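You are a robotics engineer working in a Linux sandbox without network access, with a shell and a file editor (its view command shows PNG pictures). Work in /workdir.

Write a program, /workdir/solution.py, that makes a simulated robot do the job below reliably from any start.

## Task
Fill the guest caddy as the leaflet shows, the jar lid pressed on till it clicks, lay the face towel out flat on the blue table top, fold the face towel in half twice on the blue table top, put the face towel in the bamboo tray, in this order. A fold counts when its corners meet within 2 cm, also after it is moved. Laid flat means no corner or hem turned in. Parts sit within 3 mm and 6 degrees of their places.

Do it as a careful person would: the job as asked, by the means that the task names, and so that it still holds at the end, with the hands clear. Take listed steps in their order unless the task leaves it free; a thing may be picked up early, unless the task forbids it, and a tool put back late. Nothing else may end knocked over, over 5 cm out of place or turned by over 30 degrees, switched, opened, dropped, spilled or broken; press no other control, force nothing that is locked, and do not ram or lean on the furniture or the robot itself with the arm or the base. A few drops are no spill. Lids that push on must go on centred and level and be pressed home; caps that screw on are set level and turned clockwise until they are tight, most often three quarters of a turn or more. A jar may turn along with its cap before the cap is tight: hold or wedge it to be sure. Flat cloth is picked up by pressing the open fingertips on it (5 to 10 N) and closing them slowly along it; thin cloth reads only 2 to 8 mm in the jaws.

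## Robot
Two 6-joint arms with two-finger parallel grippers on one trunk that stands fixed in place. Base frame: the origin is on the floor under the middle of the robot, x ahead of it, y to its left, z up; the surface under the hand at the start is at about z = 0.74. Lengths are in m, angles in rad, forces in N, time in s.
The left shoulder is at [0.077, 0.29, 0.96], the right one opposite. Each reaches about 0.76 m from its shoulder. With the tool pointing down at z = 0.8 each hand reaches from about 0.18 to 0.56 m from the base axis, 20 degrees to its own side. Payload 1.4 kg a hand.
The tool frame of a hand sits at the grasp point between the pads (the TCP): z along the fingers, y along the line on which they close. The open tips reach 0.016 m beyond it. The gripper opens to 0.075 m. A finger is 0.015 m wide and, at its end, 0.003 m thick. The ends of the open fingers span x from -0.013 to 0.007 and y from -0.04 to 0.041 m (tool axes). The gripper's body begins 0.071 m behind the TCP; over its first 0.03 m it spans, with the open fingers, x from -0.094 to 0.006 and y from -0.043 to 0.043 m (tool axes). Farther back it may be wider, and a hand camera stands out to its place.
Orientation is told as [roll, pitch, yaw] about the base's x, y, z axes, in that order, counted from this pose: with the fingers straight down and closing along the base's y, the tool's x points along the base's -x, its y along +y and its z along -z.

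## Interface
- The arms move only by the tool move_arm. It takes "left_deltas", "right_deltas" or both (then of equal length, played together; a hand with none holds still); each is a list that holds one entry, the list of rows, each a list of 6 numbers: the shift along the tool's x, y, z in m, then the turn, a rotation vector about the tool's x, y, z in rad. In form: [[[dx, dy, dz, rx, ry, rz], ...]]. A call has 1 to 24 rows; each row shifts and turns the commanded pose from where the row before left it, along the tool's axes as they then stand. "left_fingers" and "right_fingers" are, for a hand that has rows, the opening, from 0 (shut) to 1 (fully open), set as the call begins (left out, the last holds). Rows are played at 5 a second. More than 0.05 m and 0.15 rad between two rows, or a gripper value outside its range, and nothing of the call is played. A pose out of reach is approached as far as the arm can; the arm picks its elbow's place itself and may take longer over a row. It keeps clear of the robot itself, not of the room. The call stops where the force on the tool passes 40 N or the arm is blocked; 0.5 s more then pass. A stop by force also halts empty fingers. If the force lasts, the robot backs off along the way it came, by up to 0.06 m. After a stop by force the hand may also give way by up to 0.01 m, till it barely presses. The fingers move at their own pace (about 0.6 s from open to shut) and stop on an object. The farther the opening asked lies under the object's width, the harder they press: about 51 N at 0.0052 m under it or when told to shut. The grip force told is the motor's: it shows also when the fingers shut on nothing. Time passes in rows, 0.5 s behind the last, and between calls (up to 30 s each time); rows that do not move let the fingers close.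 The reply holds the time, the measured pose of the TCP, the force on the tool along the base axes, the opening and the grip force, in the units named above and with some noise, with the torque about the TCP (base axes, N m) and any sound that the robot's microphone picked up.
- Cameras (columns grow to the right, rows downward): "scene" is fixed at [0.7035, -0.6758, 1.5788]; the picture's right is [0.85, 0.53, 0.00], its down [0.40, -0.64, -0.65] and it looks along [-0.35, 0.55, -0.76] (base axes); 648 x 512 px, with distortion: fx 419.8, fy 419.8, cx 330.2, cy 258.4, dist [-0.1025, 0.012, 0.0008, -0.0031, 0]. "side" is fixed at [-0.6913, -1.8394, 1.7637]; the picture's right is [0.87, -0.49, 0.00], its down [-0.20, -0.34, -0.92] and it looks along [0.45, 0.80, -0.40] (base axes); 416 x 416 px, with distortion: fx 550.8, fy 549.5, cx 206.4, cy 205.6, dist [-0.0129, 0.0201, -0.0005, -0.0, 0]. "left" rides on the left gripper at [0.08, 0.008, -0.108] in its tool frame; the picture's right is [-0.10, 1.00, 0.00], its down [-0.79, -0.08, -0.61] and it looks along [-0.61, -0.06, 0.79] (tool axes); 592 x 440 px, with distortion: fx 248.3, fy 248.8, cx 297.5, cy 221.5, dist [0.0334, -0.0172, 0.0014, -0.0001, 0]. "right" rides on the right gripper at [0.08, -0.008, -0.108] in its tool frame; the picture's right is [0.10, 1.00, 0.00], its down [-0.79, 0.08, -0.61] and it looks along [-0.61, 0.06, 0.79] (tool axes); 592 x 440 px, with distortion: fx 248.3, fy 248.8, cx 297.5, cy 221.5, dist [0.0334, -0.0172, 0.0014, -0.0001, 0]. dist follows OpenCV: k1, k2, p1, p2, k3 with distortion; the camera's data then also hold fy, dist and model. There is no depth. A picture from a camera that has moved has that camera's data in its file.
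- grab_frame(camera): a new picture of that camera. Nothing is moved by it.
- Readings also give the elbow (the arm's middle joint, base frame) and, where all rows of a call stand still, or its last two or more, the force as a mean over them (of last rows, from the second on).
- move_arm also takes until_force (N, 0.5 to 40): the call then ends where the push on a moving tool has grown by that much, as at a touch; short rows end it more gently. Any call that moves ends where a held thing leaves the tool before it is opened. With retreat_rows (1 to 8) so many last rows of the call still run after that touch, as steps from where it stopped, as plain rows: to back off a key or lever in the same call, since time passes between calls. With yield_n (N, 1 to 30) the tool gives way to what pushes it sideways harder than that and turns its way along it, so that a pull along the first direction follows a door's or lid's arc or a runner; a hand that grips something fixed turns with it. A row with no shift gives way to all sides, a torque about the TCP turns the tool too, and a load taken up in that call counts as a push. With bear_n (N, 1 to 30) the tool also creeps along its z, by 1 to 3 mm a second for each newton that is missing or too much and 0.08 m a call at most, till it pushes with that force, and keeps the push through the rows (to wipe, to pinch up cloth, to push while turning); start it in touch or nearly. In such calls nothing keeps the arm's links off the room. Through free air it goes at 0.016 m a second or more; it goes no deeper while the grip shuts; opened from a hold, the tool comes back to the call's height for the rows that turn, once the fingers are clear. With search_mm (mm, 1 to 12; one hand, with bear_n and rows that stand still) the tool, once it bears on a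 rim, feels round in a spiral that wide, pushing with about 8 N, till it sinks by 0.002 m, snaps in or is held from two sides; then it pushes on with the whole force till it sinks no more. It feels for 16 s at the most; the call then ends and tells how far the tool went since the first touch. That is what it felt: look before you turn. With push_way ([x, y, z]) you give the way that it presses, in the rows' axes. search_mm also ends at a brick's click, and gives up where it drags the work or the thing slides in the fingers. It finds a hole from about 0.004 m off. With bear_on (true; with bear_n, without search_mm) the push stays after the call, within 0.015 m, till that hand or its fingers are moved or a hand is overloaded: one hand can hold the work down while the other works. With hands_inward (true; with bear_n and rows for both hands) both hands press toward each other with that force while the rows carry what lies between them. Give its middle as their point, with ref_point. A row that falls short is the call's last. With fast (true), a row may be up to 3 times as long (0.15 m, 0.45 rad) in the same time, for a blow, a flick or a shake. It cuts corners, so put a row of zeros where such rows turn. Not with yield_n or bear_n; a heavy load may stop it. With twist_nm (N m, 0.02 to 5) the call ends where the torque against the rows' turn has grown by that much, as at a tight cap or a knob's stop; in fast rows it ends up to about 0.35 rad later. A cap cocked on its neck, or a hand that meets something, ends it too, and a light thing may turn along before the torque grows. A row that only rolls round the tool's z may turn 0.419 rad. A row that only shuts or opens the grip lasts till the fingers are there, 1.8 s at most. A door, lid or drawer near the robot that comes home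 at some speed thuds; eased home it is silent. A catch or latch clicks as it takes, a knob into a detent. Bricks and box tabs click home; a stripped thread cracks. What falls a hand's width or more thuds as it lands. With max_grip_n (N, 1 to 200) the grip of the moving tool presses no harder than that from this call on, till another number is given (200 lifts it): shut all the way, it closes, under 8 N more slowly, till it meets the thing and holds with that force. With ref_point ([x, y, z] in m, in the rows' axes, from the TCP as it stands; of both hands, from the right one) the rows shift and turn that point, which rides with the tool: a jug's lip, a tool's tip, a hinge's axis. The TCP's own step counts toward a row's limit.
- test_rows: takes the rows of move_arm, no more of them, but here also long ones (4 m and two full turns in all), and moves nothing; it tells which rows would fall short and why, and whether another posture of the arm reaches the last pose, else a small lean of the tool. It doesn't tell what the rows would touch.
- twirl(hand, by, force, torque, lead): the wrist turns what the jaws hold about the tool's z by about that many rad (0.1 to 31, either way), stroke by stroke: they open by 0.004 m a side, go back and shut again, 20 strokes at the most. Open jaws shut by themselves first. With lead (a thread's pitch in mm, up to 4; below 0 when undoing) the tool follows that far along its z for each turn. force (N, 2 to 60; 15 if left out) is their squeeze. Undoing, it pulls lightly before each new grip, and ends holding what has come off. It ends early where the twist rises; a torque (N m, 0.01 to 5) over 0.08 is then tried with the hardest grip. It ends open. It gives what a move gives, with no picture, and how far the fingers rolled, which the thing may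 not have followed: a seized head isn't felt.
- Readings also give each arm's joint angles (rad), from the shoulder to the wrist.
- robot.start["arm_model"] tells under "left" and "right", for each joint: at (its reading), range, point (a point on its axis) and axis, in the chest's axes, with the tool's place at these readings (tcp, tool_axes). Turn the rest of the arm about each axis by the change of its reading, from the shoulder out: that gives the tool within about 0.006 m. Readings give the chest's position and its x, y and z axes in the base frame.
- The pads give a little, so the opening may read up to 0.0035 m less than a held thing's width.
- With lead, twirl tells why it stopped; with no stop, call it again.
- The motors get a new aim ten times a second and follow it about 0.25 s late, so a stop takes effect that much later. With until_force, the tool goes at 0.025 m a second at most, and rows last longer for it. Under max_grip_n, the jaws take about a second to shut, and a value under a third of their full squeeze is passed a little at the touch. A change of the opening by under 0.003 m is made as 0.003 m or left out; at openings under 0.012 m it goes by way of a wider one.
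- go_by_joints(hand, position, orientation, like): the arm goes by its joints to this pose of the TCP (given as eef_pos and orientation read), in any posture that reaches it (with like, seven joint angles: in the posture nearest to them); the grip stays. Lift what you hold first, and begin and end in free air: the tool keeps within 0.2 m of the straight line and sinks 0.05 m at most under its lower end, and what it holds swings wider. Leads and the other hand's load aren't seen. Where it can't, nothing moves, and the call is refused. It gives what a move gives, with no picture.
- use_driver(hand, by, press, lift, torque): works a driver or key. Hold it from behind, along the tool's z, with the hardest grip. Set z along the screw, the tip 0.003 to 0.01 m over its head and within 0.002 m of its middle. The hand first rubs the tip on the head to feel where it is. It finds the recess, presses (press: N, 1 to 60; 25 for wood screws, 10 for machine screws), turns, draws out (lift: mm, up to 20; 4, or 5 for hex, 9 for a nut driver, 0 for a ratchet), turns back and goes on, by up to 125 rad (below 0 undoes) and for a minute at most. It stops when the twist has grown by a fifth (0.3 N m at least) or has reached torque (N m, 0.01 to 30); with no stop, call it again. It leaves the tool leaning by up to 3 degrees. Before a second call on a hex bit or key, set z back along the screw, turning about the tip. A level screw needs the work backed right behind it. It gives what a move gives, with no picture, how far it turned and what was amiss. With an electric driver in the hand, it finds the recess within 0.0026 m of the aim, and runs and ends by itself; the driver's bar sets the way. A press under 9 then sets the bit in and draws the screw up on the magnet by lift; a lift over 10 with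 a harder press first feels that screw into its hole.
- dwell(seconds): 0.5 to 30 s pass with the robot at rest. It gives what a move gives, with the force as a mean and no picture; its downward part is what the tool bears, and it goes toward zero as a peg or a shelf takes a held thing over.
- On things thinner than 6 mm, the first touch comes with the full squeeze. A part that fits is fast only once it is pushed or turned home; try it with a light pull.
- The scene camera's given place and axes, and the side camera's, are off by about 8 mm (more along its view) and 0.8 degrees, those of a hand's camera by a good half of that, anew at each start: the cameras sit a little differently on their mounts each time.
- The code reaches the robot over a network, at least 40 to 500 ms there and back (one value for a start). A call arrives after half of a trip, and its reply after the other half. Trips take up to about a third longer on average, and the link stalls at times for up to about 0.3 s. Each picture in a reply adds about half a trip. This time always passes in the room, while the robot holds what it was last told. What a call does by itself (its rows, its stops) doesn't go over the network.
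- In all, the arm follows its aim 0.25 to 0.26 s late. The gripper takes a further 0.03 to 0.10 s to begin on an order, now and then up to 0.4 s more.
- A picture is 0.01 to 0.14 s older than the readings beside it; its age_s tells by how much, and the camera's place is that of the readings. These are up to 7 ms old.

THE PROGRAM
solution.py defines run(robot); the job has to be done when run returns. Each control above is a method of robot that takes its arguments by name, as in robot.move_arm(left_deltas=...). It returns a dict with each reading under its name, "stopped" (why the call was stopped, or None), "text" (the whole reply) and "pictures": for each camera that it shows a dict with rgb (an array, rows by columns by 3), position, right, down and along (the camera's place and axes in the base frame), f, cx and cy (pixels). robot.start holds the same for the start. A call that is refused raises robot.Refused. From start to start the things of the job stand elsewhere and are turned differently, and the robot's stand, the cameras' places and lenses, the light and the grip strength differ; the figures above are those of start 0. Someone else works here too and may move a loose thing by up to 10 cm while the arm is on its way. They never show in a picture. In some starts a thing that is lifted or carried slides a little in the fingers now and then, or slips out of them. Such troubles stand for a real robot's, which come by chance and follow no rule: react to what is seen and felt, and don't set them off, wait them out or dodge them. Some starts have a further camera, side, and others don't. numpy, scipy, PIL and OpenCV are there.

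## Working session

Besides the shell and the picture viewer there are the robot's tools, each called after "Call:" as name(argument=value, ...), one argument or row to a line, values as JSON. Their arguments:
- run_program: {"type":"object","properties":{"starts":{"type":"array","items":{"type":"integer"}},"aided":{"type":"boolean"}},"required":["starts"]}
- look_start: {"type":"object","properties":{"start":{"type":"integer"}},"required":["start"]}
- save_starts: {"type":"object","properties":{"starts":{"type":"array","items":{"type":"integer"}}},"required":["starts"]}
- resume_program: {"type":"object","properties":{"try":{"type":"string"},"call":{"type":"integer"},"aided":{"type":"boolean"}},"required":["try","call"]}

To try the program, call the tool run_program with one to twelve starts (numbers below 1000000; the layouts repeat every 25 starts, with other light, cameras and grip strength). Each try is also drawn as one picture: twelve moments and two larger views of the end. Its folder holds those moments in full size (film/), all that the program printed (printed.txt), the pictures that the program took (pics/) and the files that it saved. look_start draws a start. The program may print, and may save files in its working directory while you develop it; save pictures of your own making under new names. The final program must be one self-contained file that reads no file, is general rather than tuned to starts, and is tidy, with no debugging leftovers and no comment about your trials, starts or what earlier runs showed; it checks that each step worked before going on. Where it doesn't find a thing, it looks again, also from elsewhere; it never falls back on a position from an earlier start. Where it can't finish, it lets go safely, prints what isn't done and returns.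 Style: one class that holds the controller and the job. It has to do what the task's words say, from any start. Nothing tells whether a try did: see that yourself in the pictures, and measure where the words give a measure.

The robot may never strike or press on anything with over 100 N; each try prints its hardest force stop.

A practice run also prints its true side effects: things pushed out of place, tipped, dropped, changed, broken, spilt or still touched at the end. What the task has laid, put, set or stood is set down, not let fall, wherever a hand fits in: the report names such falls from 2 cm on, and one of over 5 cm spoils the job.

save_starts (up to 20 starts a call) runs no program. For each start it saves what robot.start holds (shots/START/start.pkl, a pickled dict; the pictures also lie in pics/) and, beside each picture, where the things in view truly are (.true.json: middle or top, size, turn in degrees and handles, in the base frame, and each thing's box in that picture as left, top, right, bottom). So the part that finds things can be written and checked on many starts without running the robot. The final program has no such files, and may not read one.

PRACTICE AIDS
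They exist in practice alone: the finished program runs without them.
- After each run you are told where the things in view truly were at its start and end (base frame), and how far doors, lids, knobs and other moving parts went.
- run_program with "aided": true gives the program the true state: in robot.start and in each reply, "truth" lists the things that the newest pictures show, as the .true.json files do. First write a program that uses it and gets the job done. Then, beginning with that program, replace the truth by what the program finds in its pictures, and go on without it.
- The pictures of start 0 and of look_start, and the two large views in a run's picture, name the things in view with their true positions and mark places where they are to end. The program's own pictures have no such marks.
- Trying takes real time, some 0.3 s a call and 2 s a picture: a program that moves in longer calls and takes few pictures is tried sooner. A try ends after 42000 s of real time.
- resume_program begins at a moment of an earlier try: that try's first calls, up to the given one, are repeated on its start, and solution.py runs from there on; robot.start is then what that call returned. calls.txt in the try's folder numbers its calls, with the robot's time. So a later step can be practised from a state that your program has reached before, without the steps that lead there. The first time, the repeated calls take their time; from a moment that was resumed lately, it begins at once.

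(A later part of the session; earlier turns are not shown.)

```bash
cd /workdir/dev; cat > t_lag.py <<'E'
from lib import *
import pickle
def series(r,hand='left'):
    D=pickle.load(open(f'/workdir/runs/{r}/log.pkl','rb'))
    J=GuestCaddyJob(Fake(D['start'])); arm=J.arms[hand]; aim=J.aims[hand].copy(); p,A=forward(arm,aim)[:2]; q0=aim.copy(); out=[]
    for i,(n,kw,rr) in enumerate(D['calls']):
        if n!='move_arm': continue
        J.reading=rr
        if rr['stopped']: break
        if hand+'_deltas' not in kw: continue
        rows=np.array(kw[hand+'_deltas'][0]); aims=[aim]
        for row in rows:
            p=p+A@row[:3]; A=A@rot(row[3:]); aims.append(inverse(arm,p,A,aims[-1],-.1)[0])
        aim=aims[-1]; q=J.angles(hand); out.append(Record(i=i+1,aims=np.array(aims),q0=q0,q=q,z=J.read_pose(hand)[0][2],open=rr[hand+'_opening'],F=rr[hand+'_wrist_force'])); q0=q
    return out
if __name__=='__main__':
    import matplotlib; 
E
sed -i '$d' t_lag.py; sed -i '$d' t_lag.py; python - <<'E'
from t_lag import *
ims=[]
for r in ('049_start2','049_start22','049_start38','049_start24'):
    S=series(r); row=[]
    for j in range(6):
        o=np.full((260,260,3),255,np.uint8); cv2.line(o,(130,0),(130,260),(200,200,200)); 
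        for k in range(-3,4): cv2.line(o,(0,130-40*k),(260,130-40*k),(220,220,220) if k else (120,120,120))
        for s in S:
            d=s.q[j]-s.q0[j]; lag=s.aims[-1,j]-s.q[j]
            if s.z>.8 and s.z<.9: cv2.circle(o,(int(130+np.clip(d*2000,-128,128)),int(130-lag*4000)),1,(0,0,255) if len(s.aims)==2 else (255,0,0),-1)
        row.append(o)
    ims.append(np.hstack(row)); print(r,len(S))
cv2.imwrite('/workdir/view/a.png',np.vstack(ims))
E
```

```text
049_start2 589
049_start22 542
049_start38 195
049_start24 223
```

View /workdir/view/a.png

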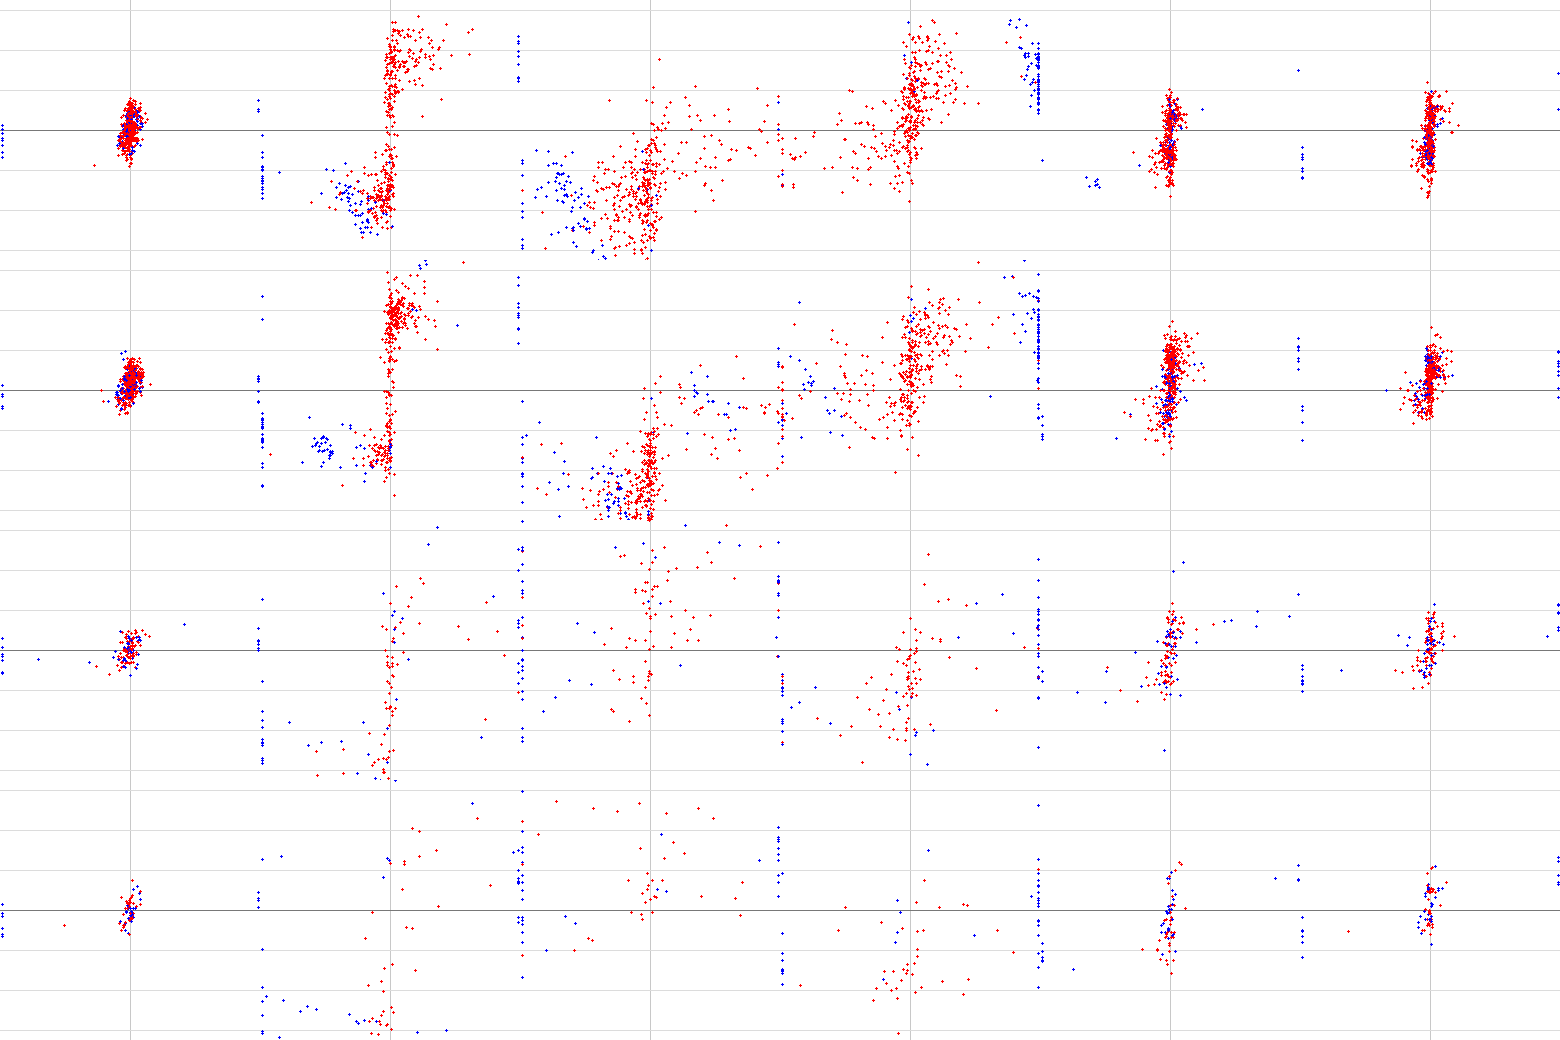

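```bash
cd /workdir; wc -l src/*.py; cat src/00_head.py src/10_geom.py
```

```text
    27 src/00_head.py
   125 src/10_geom.py
    88 src/20_shapes.py
   315 src/30_vision.py
   200 src/35_cloth.py
   122 src/37_body.py
   209 src/50_core.py
   110 src/55_move.py
   121 src/57_plan.py
    96 src/60_find.py
   238 src/65_parts.py
   485 src/70_towel.py
    30 src/90_job.py
  2166 total
"""Fills the guest caddy, then lays the face towel flat, folds it twice and puts it in the tray.

All poses are in the base frame.  The arms' readings and the cameras' mounts are a few degrees
off, so one Kalman filter learns their errors from the outlines of the caddy and the tray; each
grasp and each insertion is then aimed from a picture taken just before it.
"""
from contextlib import suppress
from functools import partial
from itertools import permutations, product
from types import SimpleNamespace as Record

import cv2
import numpy as np
from scipy.ndimage import gaussian_filter, gaussian_filter1d, map_coordinates, maximum_filter1d
from scipy.spatial.distance import cdist
from scipy.spatial.transform import Rotation

TABLE = 0.74
UP = np.array([0.0, 0.0, 1.0])
OPENING = 0.075
HANDS = ("left", "right")
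SIDE = {"left": 1.0, "right": -1.0}
OTHER = {"left": "right", "right": "left"}


class Trouble(Exception):
    """A step that cannot be done as things stand."""


# ---------------------------------------------------------------------------- geometry

DOWN = np.diag([-1.0, 1.0, -1.0])


def rot(vector):
    return cv2.Rodrigues(np.array(vector, float))[0]


def rotvec(matrix):
    return Rotation.from_matrix(matrix).as_rotvec()


def yawed(angle):
    return rot([0.0, 0.0, angle])


def tool_axes(yaw=0.0, pitch=0.0, roll=0.0):
    """Axes of a hand that faces the way of yaw; its fingers point ahead by pitch, left by roll."""
    return yawed(yaw) @ rot([roll, 0.0, 0.0]) @ rot([0.0, -pitch, 0.0]) @ DOWN


def heading(vector):
    return float(np.arctan2(vector[1], vector[0]))


def wrap(angle, period=2 * np.pi):
    return (angle + period / 2) % period - period / 2


def norm(vector):
    return np.linalg.norm(vector, axis=-1)


def unit(vector):
    return vector / np.maximum(norm(vector), 1e-12)[..., None]


def skew(v):
    return np.array([[0.0, -v[2], v[1]], [v[2], 0.0, -v[0]], [-v[1], v[0], 0.0]])


def at(xy, z):
    return np.array([xy[0], xy[1], z], float)


def turned_left(xy):
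    return np.stack([-xy[..., 1], xy[..., 0]], -1)


def ring(half_x, half_y, corner, z, count=32):
    """Points round a rectangle with rounded corners; a circle where all three sizes agree."""
    angles = (np.arange(count) + 0.5) * 2 * np.pi / count
    way = np.column_stack([np.cos(angles), np.sin(angles)])
    xy = np.sign(way) * [half_x - corner, half_y - corner] + corner * way
    return np.column_stack([xy, np.full(count, z)])


def circle(radius, z):
    return ring(radius, radius, radius, z)


def resampled(points, step, closed=True):
    """Evenly spread points along a polyline, and its direction at each."""
    ends = np.roll(points, -1, 0) if closed else points[1:]
    starts = points[:len(ends)]
    lengths = norm(ends - starts)
    run = np.concatenate([[0.0], np.cumsum(lengths)])
    where = np.arange(step / 2, run[-1], step)
    i = np.searchsorted(run, where, side="right") - 1
    ways = unit(ends - starts)[i]
    return starts[i] + ways * (where - run[i])[:, None], ways


def chain(model, chest):
    """The arm's six joints as lines in the base frame."""
    used = [i for i, axis in enumerate(model["axis"]) if any(axis)]
    return Record(
        used=used, zero=np.array(model["at"])[used], limits=np.array(model["range"])[used],
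        points=np.array(model["point"])[used] + chest, axes=unit(np.array(model["axis"])[used]),
        tcp=np.array(model["tcp"]) + chest, tool=rot(rotvec(np.array(model["tool_axes"]).T)))


def forward(arm, q):
    """TCP, tool axes, joint points and joint axes at the angles q."""
    turn, shift = np.eye(3), np.zeros(3)
    points, axes = np.empty((6, 3)), np.empty((6, 3))
    for i in range(6):
        points[i], axes[i] = turn @ arm.points[i] + shift, turn @ arm.axes[i]
        turn = turn @ rot(arm.axes[i] * (q[i] - arm.zero[i]))
        shift = points[i] - turn @ arm.points[i]
    return turn @ arm.tcp + shift, turn @ arm.tool, points, axes


def jacobian(tcp, points, axes):
    """Turn and shift of the TCP (six rows) for each joint (six columns)."""
    return np.vstack([axes.T, np.cross(axes, tcp - points).T])


def inverse(arm, p, axes, q, margin=0.0):
    """Joint angles for a pose, starting from q, and by how much they miss it."""
    weight = np.array([0.3, 0.3, 0.3, 1.0, 1.0, 1.0])
    low, high = arm.limits[:, 0] + margin, arm.limits[:, 1] - margin
    miss = np.inf
    for _ in range(40):
        tcp, tool, points, lines = forward(arm, q)
        error = weight * np.concatenate([cv2.Rodrigues(axes @ tool.T)[0].ravel(), p - tcp])
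        before, miss = miss, norm(error)
        if miss < 5e-5 or abs(before - miss) < 1e-3 * miss:
            break
        slope = weight[:, None] * jacobian(tcp, points, lines)
        step = np.linalg.solve(slope.T @ slope + 1e-4 * np.eye(6), slope.T @ error)
        q = np.clip(q + step * min(1.0, 0.5 / np.abs(step).max()), low, high)
    return q, miss


def reach(arm, p, axes, margin=0.0):
    """Like inverse, from the arm's usual posture turned towards the pose."""
    swing = heading(p - arm.points[0]) - heading(arm.tcp - arm.points[0])
    q = arm.zero.copy()
    q[0] += swing * arm.axes[0, 2]
    q[5] = wrap(q[5] + (heading(axes[:, 1]) - heading(arm.tool[:, 1]) - swing) * arm.axes[5, 2])
    return inverse(arm, p, axes, q, margin)
```

```bash
cd /workdir; cat src/50_core.py src/55_move.py
```

```text
# ---------------------------------------------------------------------------- the controller

# What the filter holds.  For each arm: the lasting and the passing errors of its joint readings,
# the turn and shift of its camera on the mount, and the shift of the whole arm.  Then x, y and
# yaw of the caddy and of the tray.
LASTING = {"left": np.arange(0, 6), "right": np.arange(21, 27)}
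PASSING = {"left": np.arange(6, 12), "right": np.arange(27, 33)}
MOUNT = {"left": np.arange(12, 18), "right": np.arange(33, 39)}
SHIFT = {"left": np.arange(18, 21), "right": np.arange(39, 42)}
LANDMARK = {"caddy": np.arange(42, 45), "tray": np.arange(45, 48)}
PASSING_SPREAD = np.array([0.0015, 0.002, 0.002, 0.002, 0.002, 0.003])

STIFFNESS = np.array([80.0, 80.0, 80.0, 40.0, 10.0, 10.0])   # of the joints, N m per rad
LAG = np.array([0.005, 0.012, 0.008, 0.008, 0.006, 0.006])   # of a joint behind its aim, rad

# Where the hands look from at first: x, y, yaw and pitch.
LOOKOUTS = {
    "left": [(0.38, 0.26, 0.0, 0.25), (0.37, 0.42, 1.2, 0.0), (0.36, 0.2, -1.1, 0.0),
             (0.27, 0.44, 0.1, 0.0)],
    "right": [(0.29, -0.36, 0.0, 0.05), (0.39, -0.42, -0.9, 0.0), (0.38, -0.34, 0.9, 0.0),
              (0.39, -0.08, 0.8, 0.25)]}
PITCHES = (0.0, 0.15, 0.3, 0.45, 0.6, 0.7, -0.2, -0.4)


class GuestCaddyJob:
    """The robot's controller, and the job in terms of it."""

    def __init__(self, robot):
        self.robot, self.reading = robot, robot.start
        chest = np.array(robot.start["chest position"])
        self.arms = {hand: chain(robot.start["arm_model"][hand], chest) for hand in HANDS}
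        self.aims = {hand: self.angles(hand) for hand in HANDS}
        self.adrift = set()
        self.last_seen = dict(self.aims)
        self.mean, self.spread = np.zeros(48), np.zeros((48, 48))
        self.cameras, self.table = {}, {}
        for hand in HANDS:
            self.reset(LASTING[hand], [0.02, 0.02, 0.025, 0.05, 0.05, 0.05])
            self.reset(SHIFT[hand], [0.003] * 3)
            # Straight ahead of the shoulder the readings put the TCP within millimetres, so the
            # two errors largely cancel there.
            arm = self.arms[hand]
            ahead = reach(arm, at(arm.points[0] + [0.34, 0.0, 0.0], TABLE + 0.06), DOWN)[0]
            tcp, _, *joints = forward(arm, ahead)
            tie = np.eye(len(self.mean))
            tie[np.ix_(SHIFT[hand], LASTING[hand])] = -jacobian(tcp, *joints)[3:]
            self.spread = tie @ self.spread @ tie.T
            self.reset(PASSING[hand], PASSING_SPREAD)
            self.reset(MOUNT[hand], [0.008] * 3 + [0.005] * 3)
            view = make_view(robot.start["pictures"][hand])
            p, axes = self.read_pose(hand)
            self.cameras[hand] = ((view.place - p) @ axes, view.axes @ axes)
            self.table[hand] = np.array([130.0, 145.0, 160.0])
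        self.fingers_seen = set()
        self.things, self.held, self.seated, self.heard = {}, {}, [], []
        self.table_front = self.leaflet = self.heap = None
        self.cloth = np.empty((0, 2))
        self.hems_tried, self.tugs = [], 0

    # ------------------------------------------------------------------------ where the arms are

    def read_pose(self, hand):
        turn = Rotation.from_euler("xyz", self.reading[hand + "_orientation"])
        return np.array(self.reading[hand + "_eef_pos"]), turn.as_matrix() @ DOWN

    def angles(self, hand, pose=None):
        """The joint angles that go with a pose as it is read, by default the present one."""
        arm = self.arms[hand]
        near = np.array(self.reading[hand + "_joint angles"])[arm.used]
        return inverse(arm, *(pose or self.read_pose(hand)), near, margin=-0.1)[0]

    def true_arm(self, hand):
        """The chain that turns the angles read into the true pose."""
        arm, shift = self.arms[hand], self.mean[SHIFT[hand]]
        zero = arm.zero - self.mean[LASTING[hand]] - self.mean[PASSING[hand]]
        return Record(**{**vars(arm), "zero": zero, "points": arm.points + shift,
                         "tcp": arm.tcp + shift})

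    def pose(self, hand):
        """The TCP and the tool's axes as they truly are."""
        return forward(self.true_arm(hand), self.angles(hand))[:2]

    def reset(self, entries, spread, mean=0.0):
        self.spread[entries, :] = self.spread[:, entries] = 0.0
        self.spread[entries, entries] = np.square(spread)
        self.mean[entries] = mean

    def learn(self, slope, before, fit):
        """Takes a fit into the filter; before is the covariance that the fit began with."""
        gain = self.spread @ slope.T @ np.linalg.inv(before)
        self.mean += gain @ fit.twist
        self.spread -= gain @ (before - fit.spread) @ gain.T
        self.spread = (self.spread + self.spread.T) / 2
        for name, entries in LANDMARK.items():
            if name in self.things:
                x, y, yaw = self.mean[entries]
                self.things[name] = Record(p=np.array([x, y, TABLE]), axes=yawed(yaw))
        self.things.update({name: self.seat(name) for name in self.seated})

    def place_camera(self, view):
        """Gives a hand's view the place that its camera truly had, as far as that is known."""
        view.tcp, view.tool, *view.joints = forward(self.true_arm(view.hand), view.angles)
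        (place, axes), mount = self.cameras[view.hand], self.mean[MOUNT[view.hand]]
        view.place = view.tcp + view.tool @ (place + mount[3:])
        view.axes = axes @ rot(mount[:3]).T @ view.tool.T

    def view_slope(self, view, p, rides=False):
        """How the filter's entries turn and shift a thing at p in the view."""
        slope, hand = np.zeros((6, len(self.mean))), view.hand
        slope[:3, MOUNT[hand][:3]] = slope[3:, MOUNT[hand][3:]] = -view.tool
        slope[3:, MOUNT[hand][:3]] = skew(p - view.place) @ view.tool
        if not rides:
            slope[:, LASTING[hand]] = slope[:, PASSING[hand]] = -jacobian(p, *view.joints)
            slope[3:, SHIFT[hand]] = -np.eye(3)
        return slope

    # ------------------------------------------------------------------------ looking

    def picture(self, hand):
        """A picture from a hand; the best of a few where they come overexposed."""
        views = []
        while len(views) < 4 and all(glare(view) > 0.12 for view in views):
            views.append(make_view(self.robot.grab_frame(camera=hand)["pictures"][hand]))
        return min(views, key=glare)

    def look(self, hand):
        """A new picture from a hand, with all that it tells of the arm's errors taken in."""
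        view = self.picture(hand)
        place, axes = self.cameras[hand]
        tool = view.axes.T @ axes
        view.hand, view.angles = hand, self.angles(hand, (view.place - tool @ place, tool))
        kept = np.exp(-np.abs(view.angles - self.last_seen[hand]).max() / 0.3)
        entries = PASSING[hand]
        self.mean[entries] *= kept
        self.spread[entries, :] *= kept
        self.spread[:, entries] *= kept
        self.spread[entries, entries] += (1.05 - kept ** 2) * PASSING_SPREAD ** 2
        self.last_seen[hand] = view.angles
        self.place_camera(view)
        colour = table_colour(view)
        self.table[hand] = self.table[hand] if colour is None else colour
        balance(view, self.table[hand])
        if hand not in self.fingers_seen and self.reading[hand + "_opening"] > 0.074:
            self.see_fingers(view)
        view.own = hand_mask(view, self.reading[hand + "_opening"])
        view.landmarks = [name for name in LANDMARK if self.see_landmark(view, name)]
        return view

    def see_fingers(self, view):
        slope = self.view_slope(view, view.tcp, rides=True)
        before = slope @ self.spread @ slope.T + np.diag([0.004] * 3 + [0.0005] * 3) ** 2
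        fit = fit_fingers(view, view.tcp, view.tool, before)
        if fit.share > 0.8:
            self.learn(slope, before, fit)
            self.place_camera(view)
            self.fingers_seen.add(view.hand)

    def covered(self, view, *but):
        """Mask of what hides other things in the view: the robot and the parts."""
        things = [(name, thing.p, thing.axes) for name, thing in self.things.items()
                  if name in SEATS and name not in but and name not in self.held]
        for name, grip in self.held.items():
            if name not in but and grip.hand == view.hand:
                things.append((name, view.tcp + view.tool @ grip.p, view.tool @ grip.axes))
        return hidden_by(view, things)

    def see_landmark(self, view, name):
        """Fits the caddy or the tray where it is known to be; failing that, wherever it shows."""
        hidden, entries = self.covered(view), LANDMARK[name]
        mask = colour_mask(view, SHAPES[name].colours)
        if name in self.things:
            thing = self.things[name]
            shown = overlap(view, name, mask, hidden, thing.p, thing.axes)[1]
            if shown < 0.12:
                return False
            self.spread[entries, entries] += np.square([0.0002, 0.0002, 0.001])
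            found = locate(view, name, [self.mean[entries]], hidden)
            if any(self.fit_landmark(view, name, hidden, start) for start in (found, thing) if start):
                return True
            if shown < 0.3:
                return False
        found = locate(view, name, blob_seeds(view, name, hidden, on_table), hidden)
        if found is None or found.score < 0.45:
            return False
        saved = self.mean.copy(), self.spread.copy(), dict(self.things)
        yaw = wrap(heading(found.axes[:, 0]), min(SHAPES[name].period, np.pi))
        for half_turn in (0.0, np.pi)[:1 + (name == "caddy")]:
            found.axes = yawed(yaw + half_turn)
            self.reset(entries, [0.1, 0.1, 0.3], [*found.p[:2], yaw + half_turn])
            self.things[name] = found
            if self.fit_landmark(view, name, hidden, found, least=130):
                return True
        self.mean, self.spread, self.things = saved
        return False

    def fit_landmark(self, view, name, hidden, start, least=50):
        thing = self.things[name]
        slope = self.view_slope(view, thing.p)
        slope[[3, 4, 2], LANDMARK[name]] = 1.0
        before = slope @ self.spread @ slope.T + np.diag([0.001] * 3 + [0.0002] * 3) ** 2
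        fit = fit_thing(view, name, thing.p, thing.axes, before, hidden, start)
        surprise = fit.twist @ np.linalg.solve(before, fit.twist)
        if fit.share < 0.6 or fit.count < least or surprise > 60:
            return False
        self.learn(slope, before, fit)
        self.place_camera(view)
        return True

    # ------------------------------------------------------------------------ moving

    def play(self, aims, fingers=None, **options):
        """Takes the hands' aims through lists of joint angles, one row each; tells of a stop."""
        aims = {hand: np.array([self.aims[hand], *angles]) for hand, angles in aims.items()}
        while True:
            rows = {hand: self.rows(hand, angles) for hand, angles in aims.items()}
            long = np.any([(norm(r[:, :3]) > 0.048) | (norm(r[:, 3:]) > 0.145)
                           for r in rows.values()], 0)
            if not long.any():
                break
            i = np.flatnonzero(long)
            aims = {hand: np.insert(q, i + 1, (q[i] + q[i + 1]) / 2, 0) for hand, q in aims.items()}
        for hand, opening in (fingers or {}).items():
            options[hand + "_fingers"] = float(np.clip(opening / OPENING, 0.0, 1.0))
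        for first in range(0, len(long), 24):
            for hand in aims:
                options[hand + "_deltas"] = [rows[hand][first:first + 24].tolist()]
            self.reading = self.robot.move_arm(**options)
            self.heard.append(self.reading.get("heard", ""))
            stop = self.reading["stopped"] or next(
                (key for key in self.reading if "out of reach" in key), None)
            for hand in aims:
                self.aims[hand] = aims[hand][:first + 25][-1]
                if stop or "bear_n" in options:
                    self.aims[hand] = self.angles(hand)
                    self.adrift.add(hand)
            if stop:
                break
        return stop

    def rows(self, hand, angles):
        poses = [forward(self.arms[hand], q)[:2] for q in angles]
        return np.array([[*(p2 - p1) @ axes1, *rotvec(axes1.T @ axes2)]
                         for (p1, axes1), (p2, axes2) in zip(poses, poses[1:])])

    def force(self, hand):
        return np.array(self.reading.get(hand + "_mean force", self.reading[hand + "_wrist_force"]))

    def route(self, hand, poses, counts):
        """Joint angles along even arcs round the shoulder through true poses, in so many steps."""
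        arm, angles = self.true_arm(hand), [self.angles(hand)]
        for (p, axes), count in zip(poses, counts):
            begin, (end, miss) = angles[-1], reach(arm, p, axes, 0.02)
            if miss > 0.004:
                raise Trouble(f"the {hand} hand cannot reach {np.round(p, 3)}")
            here, there = (forward(arm, q)[0] - arm.points[0] for q in (begin, end))
            swing = wrap(heading(there) - heading(here))
            for share in np.arange(1, count + 1) / count:
                q = begin + share * (end - begin)
                offset = yawed(share * swing) @ (here + share * (there @ yawed(swing) - here))
                angles.append(inverse(arm, arm.points[0] + offset, forward(arm, q)[1], q, 0.02)[0])
        return np.array(angles)

    def routes(self, paths, step):
        """Routes of equal length for hands that move together."""
        counts = []
        for hand, poses in paths.items():
            stops = [self.pose(hand), *poses]
            counts.append([max(1.0, norm(p2 - p1) / step, norm(rotvec(axes2 @ axes1.T)) / 0.12)
                           for (p1, axes1), (p2, axes2) in zip(stops, stops[1:])])
        counts = np.ceil(np.max(counts, 0) - 1e-3).astype(int)
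        return {hand: self.route(hand, poses, counts) for hand, poses in paths.items()}

    def move(self, paths, step=0.035, press=0.0, rest=0, **options):
        """Moves hands through their lists of true poses, ahead of the joints' friction.

        With press they then push down with that force; rest adds rows that stand still.
        """
        routes, aims = self.routes(paths, step), {}
        for hand, angles in routes.items():
            lag, aims[hand] = np.clip(self.aims[hand] - angles[0], -LAG, LAG), []
            for before, q in zip(angles, angles[1:]):
                lag = np.clip(lag + 4 * (q - before), -LAG, LAG)
                aims[hand].append(q + lag)
            if press:
                push = self.give(hand, angles[-1], -press * UP)
                aims[hand] += [aims[hand][-1] + push * share for share in (0.34, 0.67, 1.0)]
            aims[hand] += aims[hand][-1:] * rest
        stop = self.play(aims, **options)
        if not stop and not press and "bear_n" not in options:
            # After a stop the robot's aim is only roughly known; a free move shows where it is.
            for hand in self.adrift & set(paths):
                self.aims[hand] = self.aims[hand] + self.angles(hand) - routes[hand][-1]
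            self.adrift -= set(paths)
        return stop

    def give(self, hand, q, force):
        """How far the aim has to lie beyond the joints for the tool to push with a force."""
        tcp, _, *joints = forward(self.arms[hand], q)
        return force @ jacobian(tcp, *joints)[3:] / STIFFNESS

    def settle(self, hand, pose, within=0.001, tries=3):
        """Nudges a free hand till its readings put it at the pose."""
        for _ in range(tries):
            p, axes = self.pose(hand)
            if norm((pose[0] - p) * [1, 1, 0.5]) < within and norm(rotvec(pose[1] @ axes.T)) < 0.02:
                break
            q = self.angles(hand)
            wanted = inverse(self.true_arm(hand), *pose, q)[0]
            self.play({hand: [self.aims[hand] + wanted - q]})

    def go(self, hand, *poses, opening=None, **options):
        fingers = None if opening is None else {hand: opening}
        return self.move({hand: poses}, fingers=fingers, **options)

    def grip(self, openings, rows=3, **options):
        """Opens or shuts fingers while the hands stand still."""
        return self.play({hand: [self.aims[hand]] * rows for hand in openings}, openings, **options)
```

```bash
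cd /workdir; cat src/57_plan.py src/60_find.py
```

```text
    # ------------------------------------------------------------------------ choosing poses

    def solids(self, *but):
        return [solid_of(name, thing) for name, thing in self.things.items()
                if name not in but and name not in self.held] + [self.leaflet] * bool(self.leaflet)

    def reaches(self, hand, *poses, opening=OPENING):
        """Whether the arm takes these poses with something to spare."""
        arm = self.true_arm(hand)
        for p, axes in poses:
            if norm(p - 0.22 * axes[:, 2] - arm.points[1]) > 0.56:
                return False
            q, miss = reach(arm, p, axes, 0.08)
            if (miss > 5e-4 or body_gap(self.arms[hand], q, opening) < 0.0
                    or inverse(arm, p + 0.012 * unit(p - arm.points[1]), axes, q, 0.08)[1] > 5e-4):
                return False
        return True

    def room(self, hand, pose, opening, rise, solids):
        """The gap that a hand keeps on its way down to a pose; -1 where it cannot get there."""
        poses = [raised(pose, height) for height in {0.0, rise / 2, rise}]
        least = min(gaps(hand_points(*pose, opening), solids).min() for pose in poses)
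        return least if least > 0 and self.reaches(hand, *poses, opening=opening) else -1.0

    def apart(self, poses, opening=OPENING):
        return arms_gap(self.arms, {hand: reach(self.true_arm(hand), *poses[hand])[0]
                                    for hand in HANDS}, opening)

    def bearing(self, hand, p):
        return heading(at(p, 0.0) - self.arms[hand].points[0])

    def lifted(self, hand, pose, level):
        """The pose raised to a level, and drawn in or out as far as the arm needs for that."""
        p, axes = pose
        inward = unit(at(self.arms[hand].points[0] - p, 0.0))
        for pull in sorted(np.arange(-0.08, 0.2, 0.02), key=abs):
            high = at(p, max(p[2], level)) + pull * inward, axes
            if self.reaches(hand, high):
                return high
        return pose

    def leeway(self, paths, opening):
        """By how much moving hands keep farther from things than they should; below 0 if not."""
        routes = self.routes(paths, 0.02)
        arms = {hand: self.true_arm(hand) for hand in HANDS}
        angles, solids, table = {hand: self.angles(hand) for hand in HANDS}, self.solids(), []
        solids += [self.heap] if self.heap else []
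        for stage in zip(*routes.values()):
            angles.update(zip(routes, stage))
            row = [[arms_gap(self.arms, angles, opening) + 0.01]]
            for hand in routes:
                p, axes, joints, _ = forward(arms[hand], angles[hand])
                points = [hand_points(p, axes, opening)] + [
                    (np.vstack(SHAPES[name].bodies) @ grip.axes.T + grip.p) @ axes.T + p
                    for name, grip in self.held.items() if grip.hand == hand]
                row += [[body_gap(self.arms[hand], angles[hand], opening) + 0.01],
                        gaps(np.vstack(points), solids), gaps(joints[3:], solids) - 0.04]
            table.append(np.concatenate(row))
        wanted = np.minimum(0.02, np.minimum(table[0], table[-1]) - 0.004)
        return (np.array(table) - wanted).min()

    def travel(self, goals, opening=None):
        """Takes hands to their poses by the lowest way that is clear."""
        fingers = None if opening is None else dict.fromkeys(goals, opening)
        width = opening or max(self.reading[hand + "_opening"] for hand in goals)
        for _ in range(2):
            ways = []
            for level in (0.0, 0.82, 0.86, 0.9, 0.95, 1.0):
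                paths = {hand: [self.lifted(hand, pose, level) for pose in (self.pose(hand), goal)]
                         * (level > 0) + [goal] for hand, goal in goals.items()}
                ways.append((self.leeway(paths, width), paths))
                if ways[-1][0] >= 0:
                    break
            leeway, paths = max(ways, key=lambda way: way[0])
            if leeway < -0.012 and len(goals) > 1:
                self.park("left")
                self.travel({"right": goals["right"]}, opening)
                return self.travel({"left": goals["left"]}, opening)
            if leeway < -0.012:
                raise Trouble("no clear way for the " + " and ".join(goals) + " hand")
            stop = self.move(paths, fingers=fingers)
            if not stop or all(norm(self.pose(hand)[0] - goals[hand][0]) < 0.012 for hand in goals):
                return
            if "out of reach" not in stop:
                break
        raise Trouble(stop)

    def vantage(self, hand, points):
        """A pose from which the hand's camera shows most of the points, steeply and from near."""
        place, camera = self.cameras[hand]
        shoulder = self.arms[hand].points[0]
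        facing, poses, costs = self.bearing(hand, points.mean(0)), [], []
        spots = np.array([at(shoulder + far * yawed(facing + swing)[:, 0], z) for far, swing, z in product(
            np.arange(0.2, 0.56, 0.04), (-0.6, -0.3, 0.0, 0.3, 0.6), (0.92, 0.96, 1.0, 1.04, 1.08))])
        for yaw, pitch in product(np.arange(-1.6, 1.61, 0.4), (-0.15, 0.0, 0.15, 0.3, 0.45)):
            axes = tool_axes(facing + yaw, pitch)
            eyes = spots + axes @ place
            rays = points - eyes[:, None]
            x, y, depth = np.moveaxis(rays @ axes @ camera.T, -1, 0)
            x, y = np.abs(x) / np.maximum(depth, 0.01), y / np.maximum(depth, 0.01)
            shown = (x < 1.1) & (np.abs(y) < 0.82) & ((y < -0.15) | (x > np.minimum(0.55 + 0.75 * y, 0.8)))
            cost = 3 * (1 - shown.mean(1)) + (norm(rays[..., :2]) / -rays[..., 2]).mean(1) \
                + norm(rays).mean(1)
            poses += [(spot, axes) for spot in spots]
            costs += list(np.where(eyes[:, 0] > STAND.half[0] + 0.01, cost, np.inf))
        return next(poses[i] for i in np.argsort(costs)
                    if self.room(hand, poses[i], OPENING, 0.0, self.solids()) > 0.025)

    def rest_pose(self, hand):
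        return np.array([0.29, SIDE[hand] * 0.42, 0.99]), tool_axes(SIDE[hand] * 0.3, 0.05)

    def park(self, *hands):
        """Takes empty hands out to their own sides."""
        goals = {hand: self.rest_pose(hand) for hand in hands
                 if norm(self.pose(hand)[0] - self.rest_pose(hand)[0]) > 0.03}
        if goals:
            if arms_gap(self.arms, {hand: self.angles(hand) for hand in HANDS}, OPENING) < 0.025:
                self.move({hand: [self.lifted(hand, (p + [0.0, SIDE[hand] * 0.03, 0.02], axes), 0.0)]
                           for hand in HANDS for p, axes in [self.pose(hand)]}, step=0.015)
            self.travel(goals, OPENING)

    # ------------------------------------------------------------------------ finding things

    def survey(self, hands, shift=0.0):
        """Pictures from the hands' lookouts, or from beside them."""
        views = []
        for lookouts in zip(*(LOOKOUTS[hand] for hand in hands)):
            self.travel({hand: self.lifted(hand, (at([x + 0.4 * shift, y - SIDE[hand] * shift], 0.99),
                                                  tool_axes(yaw + 4 * shift, pitch)), 0.0)
                         for hand, (x, y, yaw, pitch) in zip(hands, lookouts)},
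                        None if self.held else OPENING)
            views += [self.look(hand) for hand in hands]
        for view in views:
            self.place_camera(view)
        return views

    def see_room(self, views):
        """Finds the table's front edge and the leaflet."""
        table, _ = plan_map(views, [colour_mask(view, ["table"]) for view in views], TABLE)
        white, _ = plan_map(views, [colour_mask(view, ["white"]) for view in views], TABLE)
        beyond, _ = plan_map(views, [view.light < -0.45 for view in views], TABLE)
        ahead = PLAN[..., 0] - self.things["caddy"].p[0]
        front = straight_edge(beyond * (ahead < -0.1), table)
        leaflet = straight_edge(table * (ahead > 0.0), white)
        if front is not None:
            self.table_front = front[:, 0].max()
        if leaflet is not None:
            self.leaflet = leaflet_solid(leaflet, table)

    def level(self, name, xy):
        """The height of what a part at this place stands on."""
        seat, caddy = self.seat(name), solid_of("caddy", self.things["caddy"])
        if norm(xy[:2] - seat.p[:2]) < 0.007 and set(HOLDS[name].bed) <= {"caddy", *self.seated}:
            return seat.p[2]
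        return TABLE + 2 * caddy.half[2] * (gaps(at(xy, TABLE + 0.01)[None], [caddy])[0] < 0)

    def see_part(self, views, name, near=None):
        """Finds a part that stands upright, anywhere or near a place; tells if it did."""
        def allowed(x, y):
            point = np.array([[x, y, TABLE + 0.01]])
            return (0.14 < x < self.things["caddy"].p[0] + 0.2 and -0.3 < y < 0.68
                    and gaps(point, self.solids(*SHAPES)).min() > 0.0
                    and (near is None or norm(point[0, :2] - near[:2]) < 0.16))

        hidden, found, seat = [self.covered(view, name) for view in views], [], self.seat(name)
        for view, mask in zip(views, hidden):
            seeds = {z: [seed for seed in blob_seeds(view, name, mask, allowed, z)
                         if z == TABLE or self.level(name, np.array(seed)) > TABLE]
                     for z in (TABLE, TABLE + SHAPES["caddy"].size[2])}
            seeds[seat.p[2]] = [(*seat.p[:2], heading(seat.axes[:, 0]))]
            for z in seeds:
                thing = locate(view, name, seeds[z], mask, z)
                if (thing and thing.score > 0.4 and self.level(name, thing.p) == z
                        and all(norm(thing.p - other.p) > 0.01 for other in found)):
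                    found.append(thing)
        for thing in found:
            seed = [*thing.p[:2], heading(thing.axes[:, 0])]
            again = [locate(view, name, [seed], mask, thing.p[2]) for view, mask in zip(views, hidden)]
            scores = [a.score if norm(a.p - thing.p) < 0.02 else 0.0 for a in again if a]
            thing.score = np.mean(sorted(scores)[-2:])
        best = max(found, key=lambda thing: thing.score, default=None)
        if best is None or best.score < 0.55:
            return False
        self.things[name] = best
        return True

    def fit_part(self, view, name):
        """Sharpens a standing part's place by its outline in a near view; tells if it fits."""
        thing = self.things[name]
        turn = 0.1 if SHAPES[name].period else 1e-4
        spread = np.diag([0.004, 0.004, turn, 0.004, 0.004, 0.0007]) ** 2
        hidden = self.covered(view, name, *HOLDS[name].bed)
        if thing.p[2] == self.seat(name).p[2] and name in RECESSES:
            foot = np.vstack(SHAPES[name].bodies)[None].copy()
            foot[..., 2] = np.where(foot[..., 2] > 0.01, HOLDS[name].depth + 0.002, 0.0)
            draw_bodies(hidden, view, foot * [1.15, 1.15, 1.0], thing.p, thing.axes)
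        fit = fit_closely(view, name, thing.p, thing.axes, spread, hidden)
        if fit.share > 0.4:
            self.things[name] = Record(p=at(fit.p, thing.p[2]), axes=yawed(heading(fit.axes[:, 0])))
        return fit.share > 0.4

    def find(self, names, hands=("left",)):
        """Looks for things from ever new places till all are found, and for other lost parts."""
        for shift in (0.0, 0.05, -0.05):
            views = self.survey(hands, shift)
            yellow, _ = plan_map(views, [colour_mask(view, ["towel"]) for view in views], CLOTH)
            self.cloth = PLAN[::10, ::10][yellow[::10, ::10] > 0.35]
            if "caddy" in self.things:
                if self.leaflet is None or self.table_front is None:
                    self.see_room(views)
                for name in SEATS:
                    if name not in self.things:
                        self.see_part(views, name)
            if all(name in self.things for name in names):
                return
        raise Trouble("cannot find the " + ", ".join(n for n in names if n not in self.things))
```

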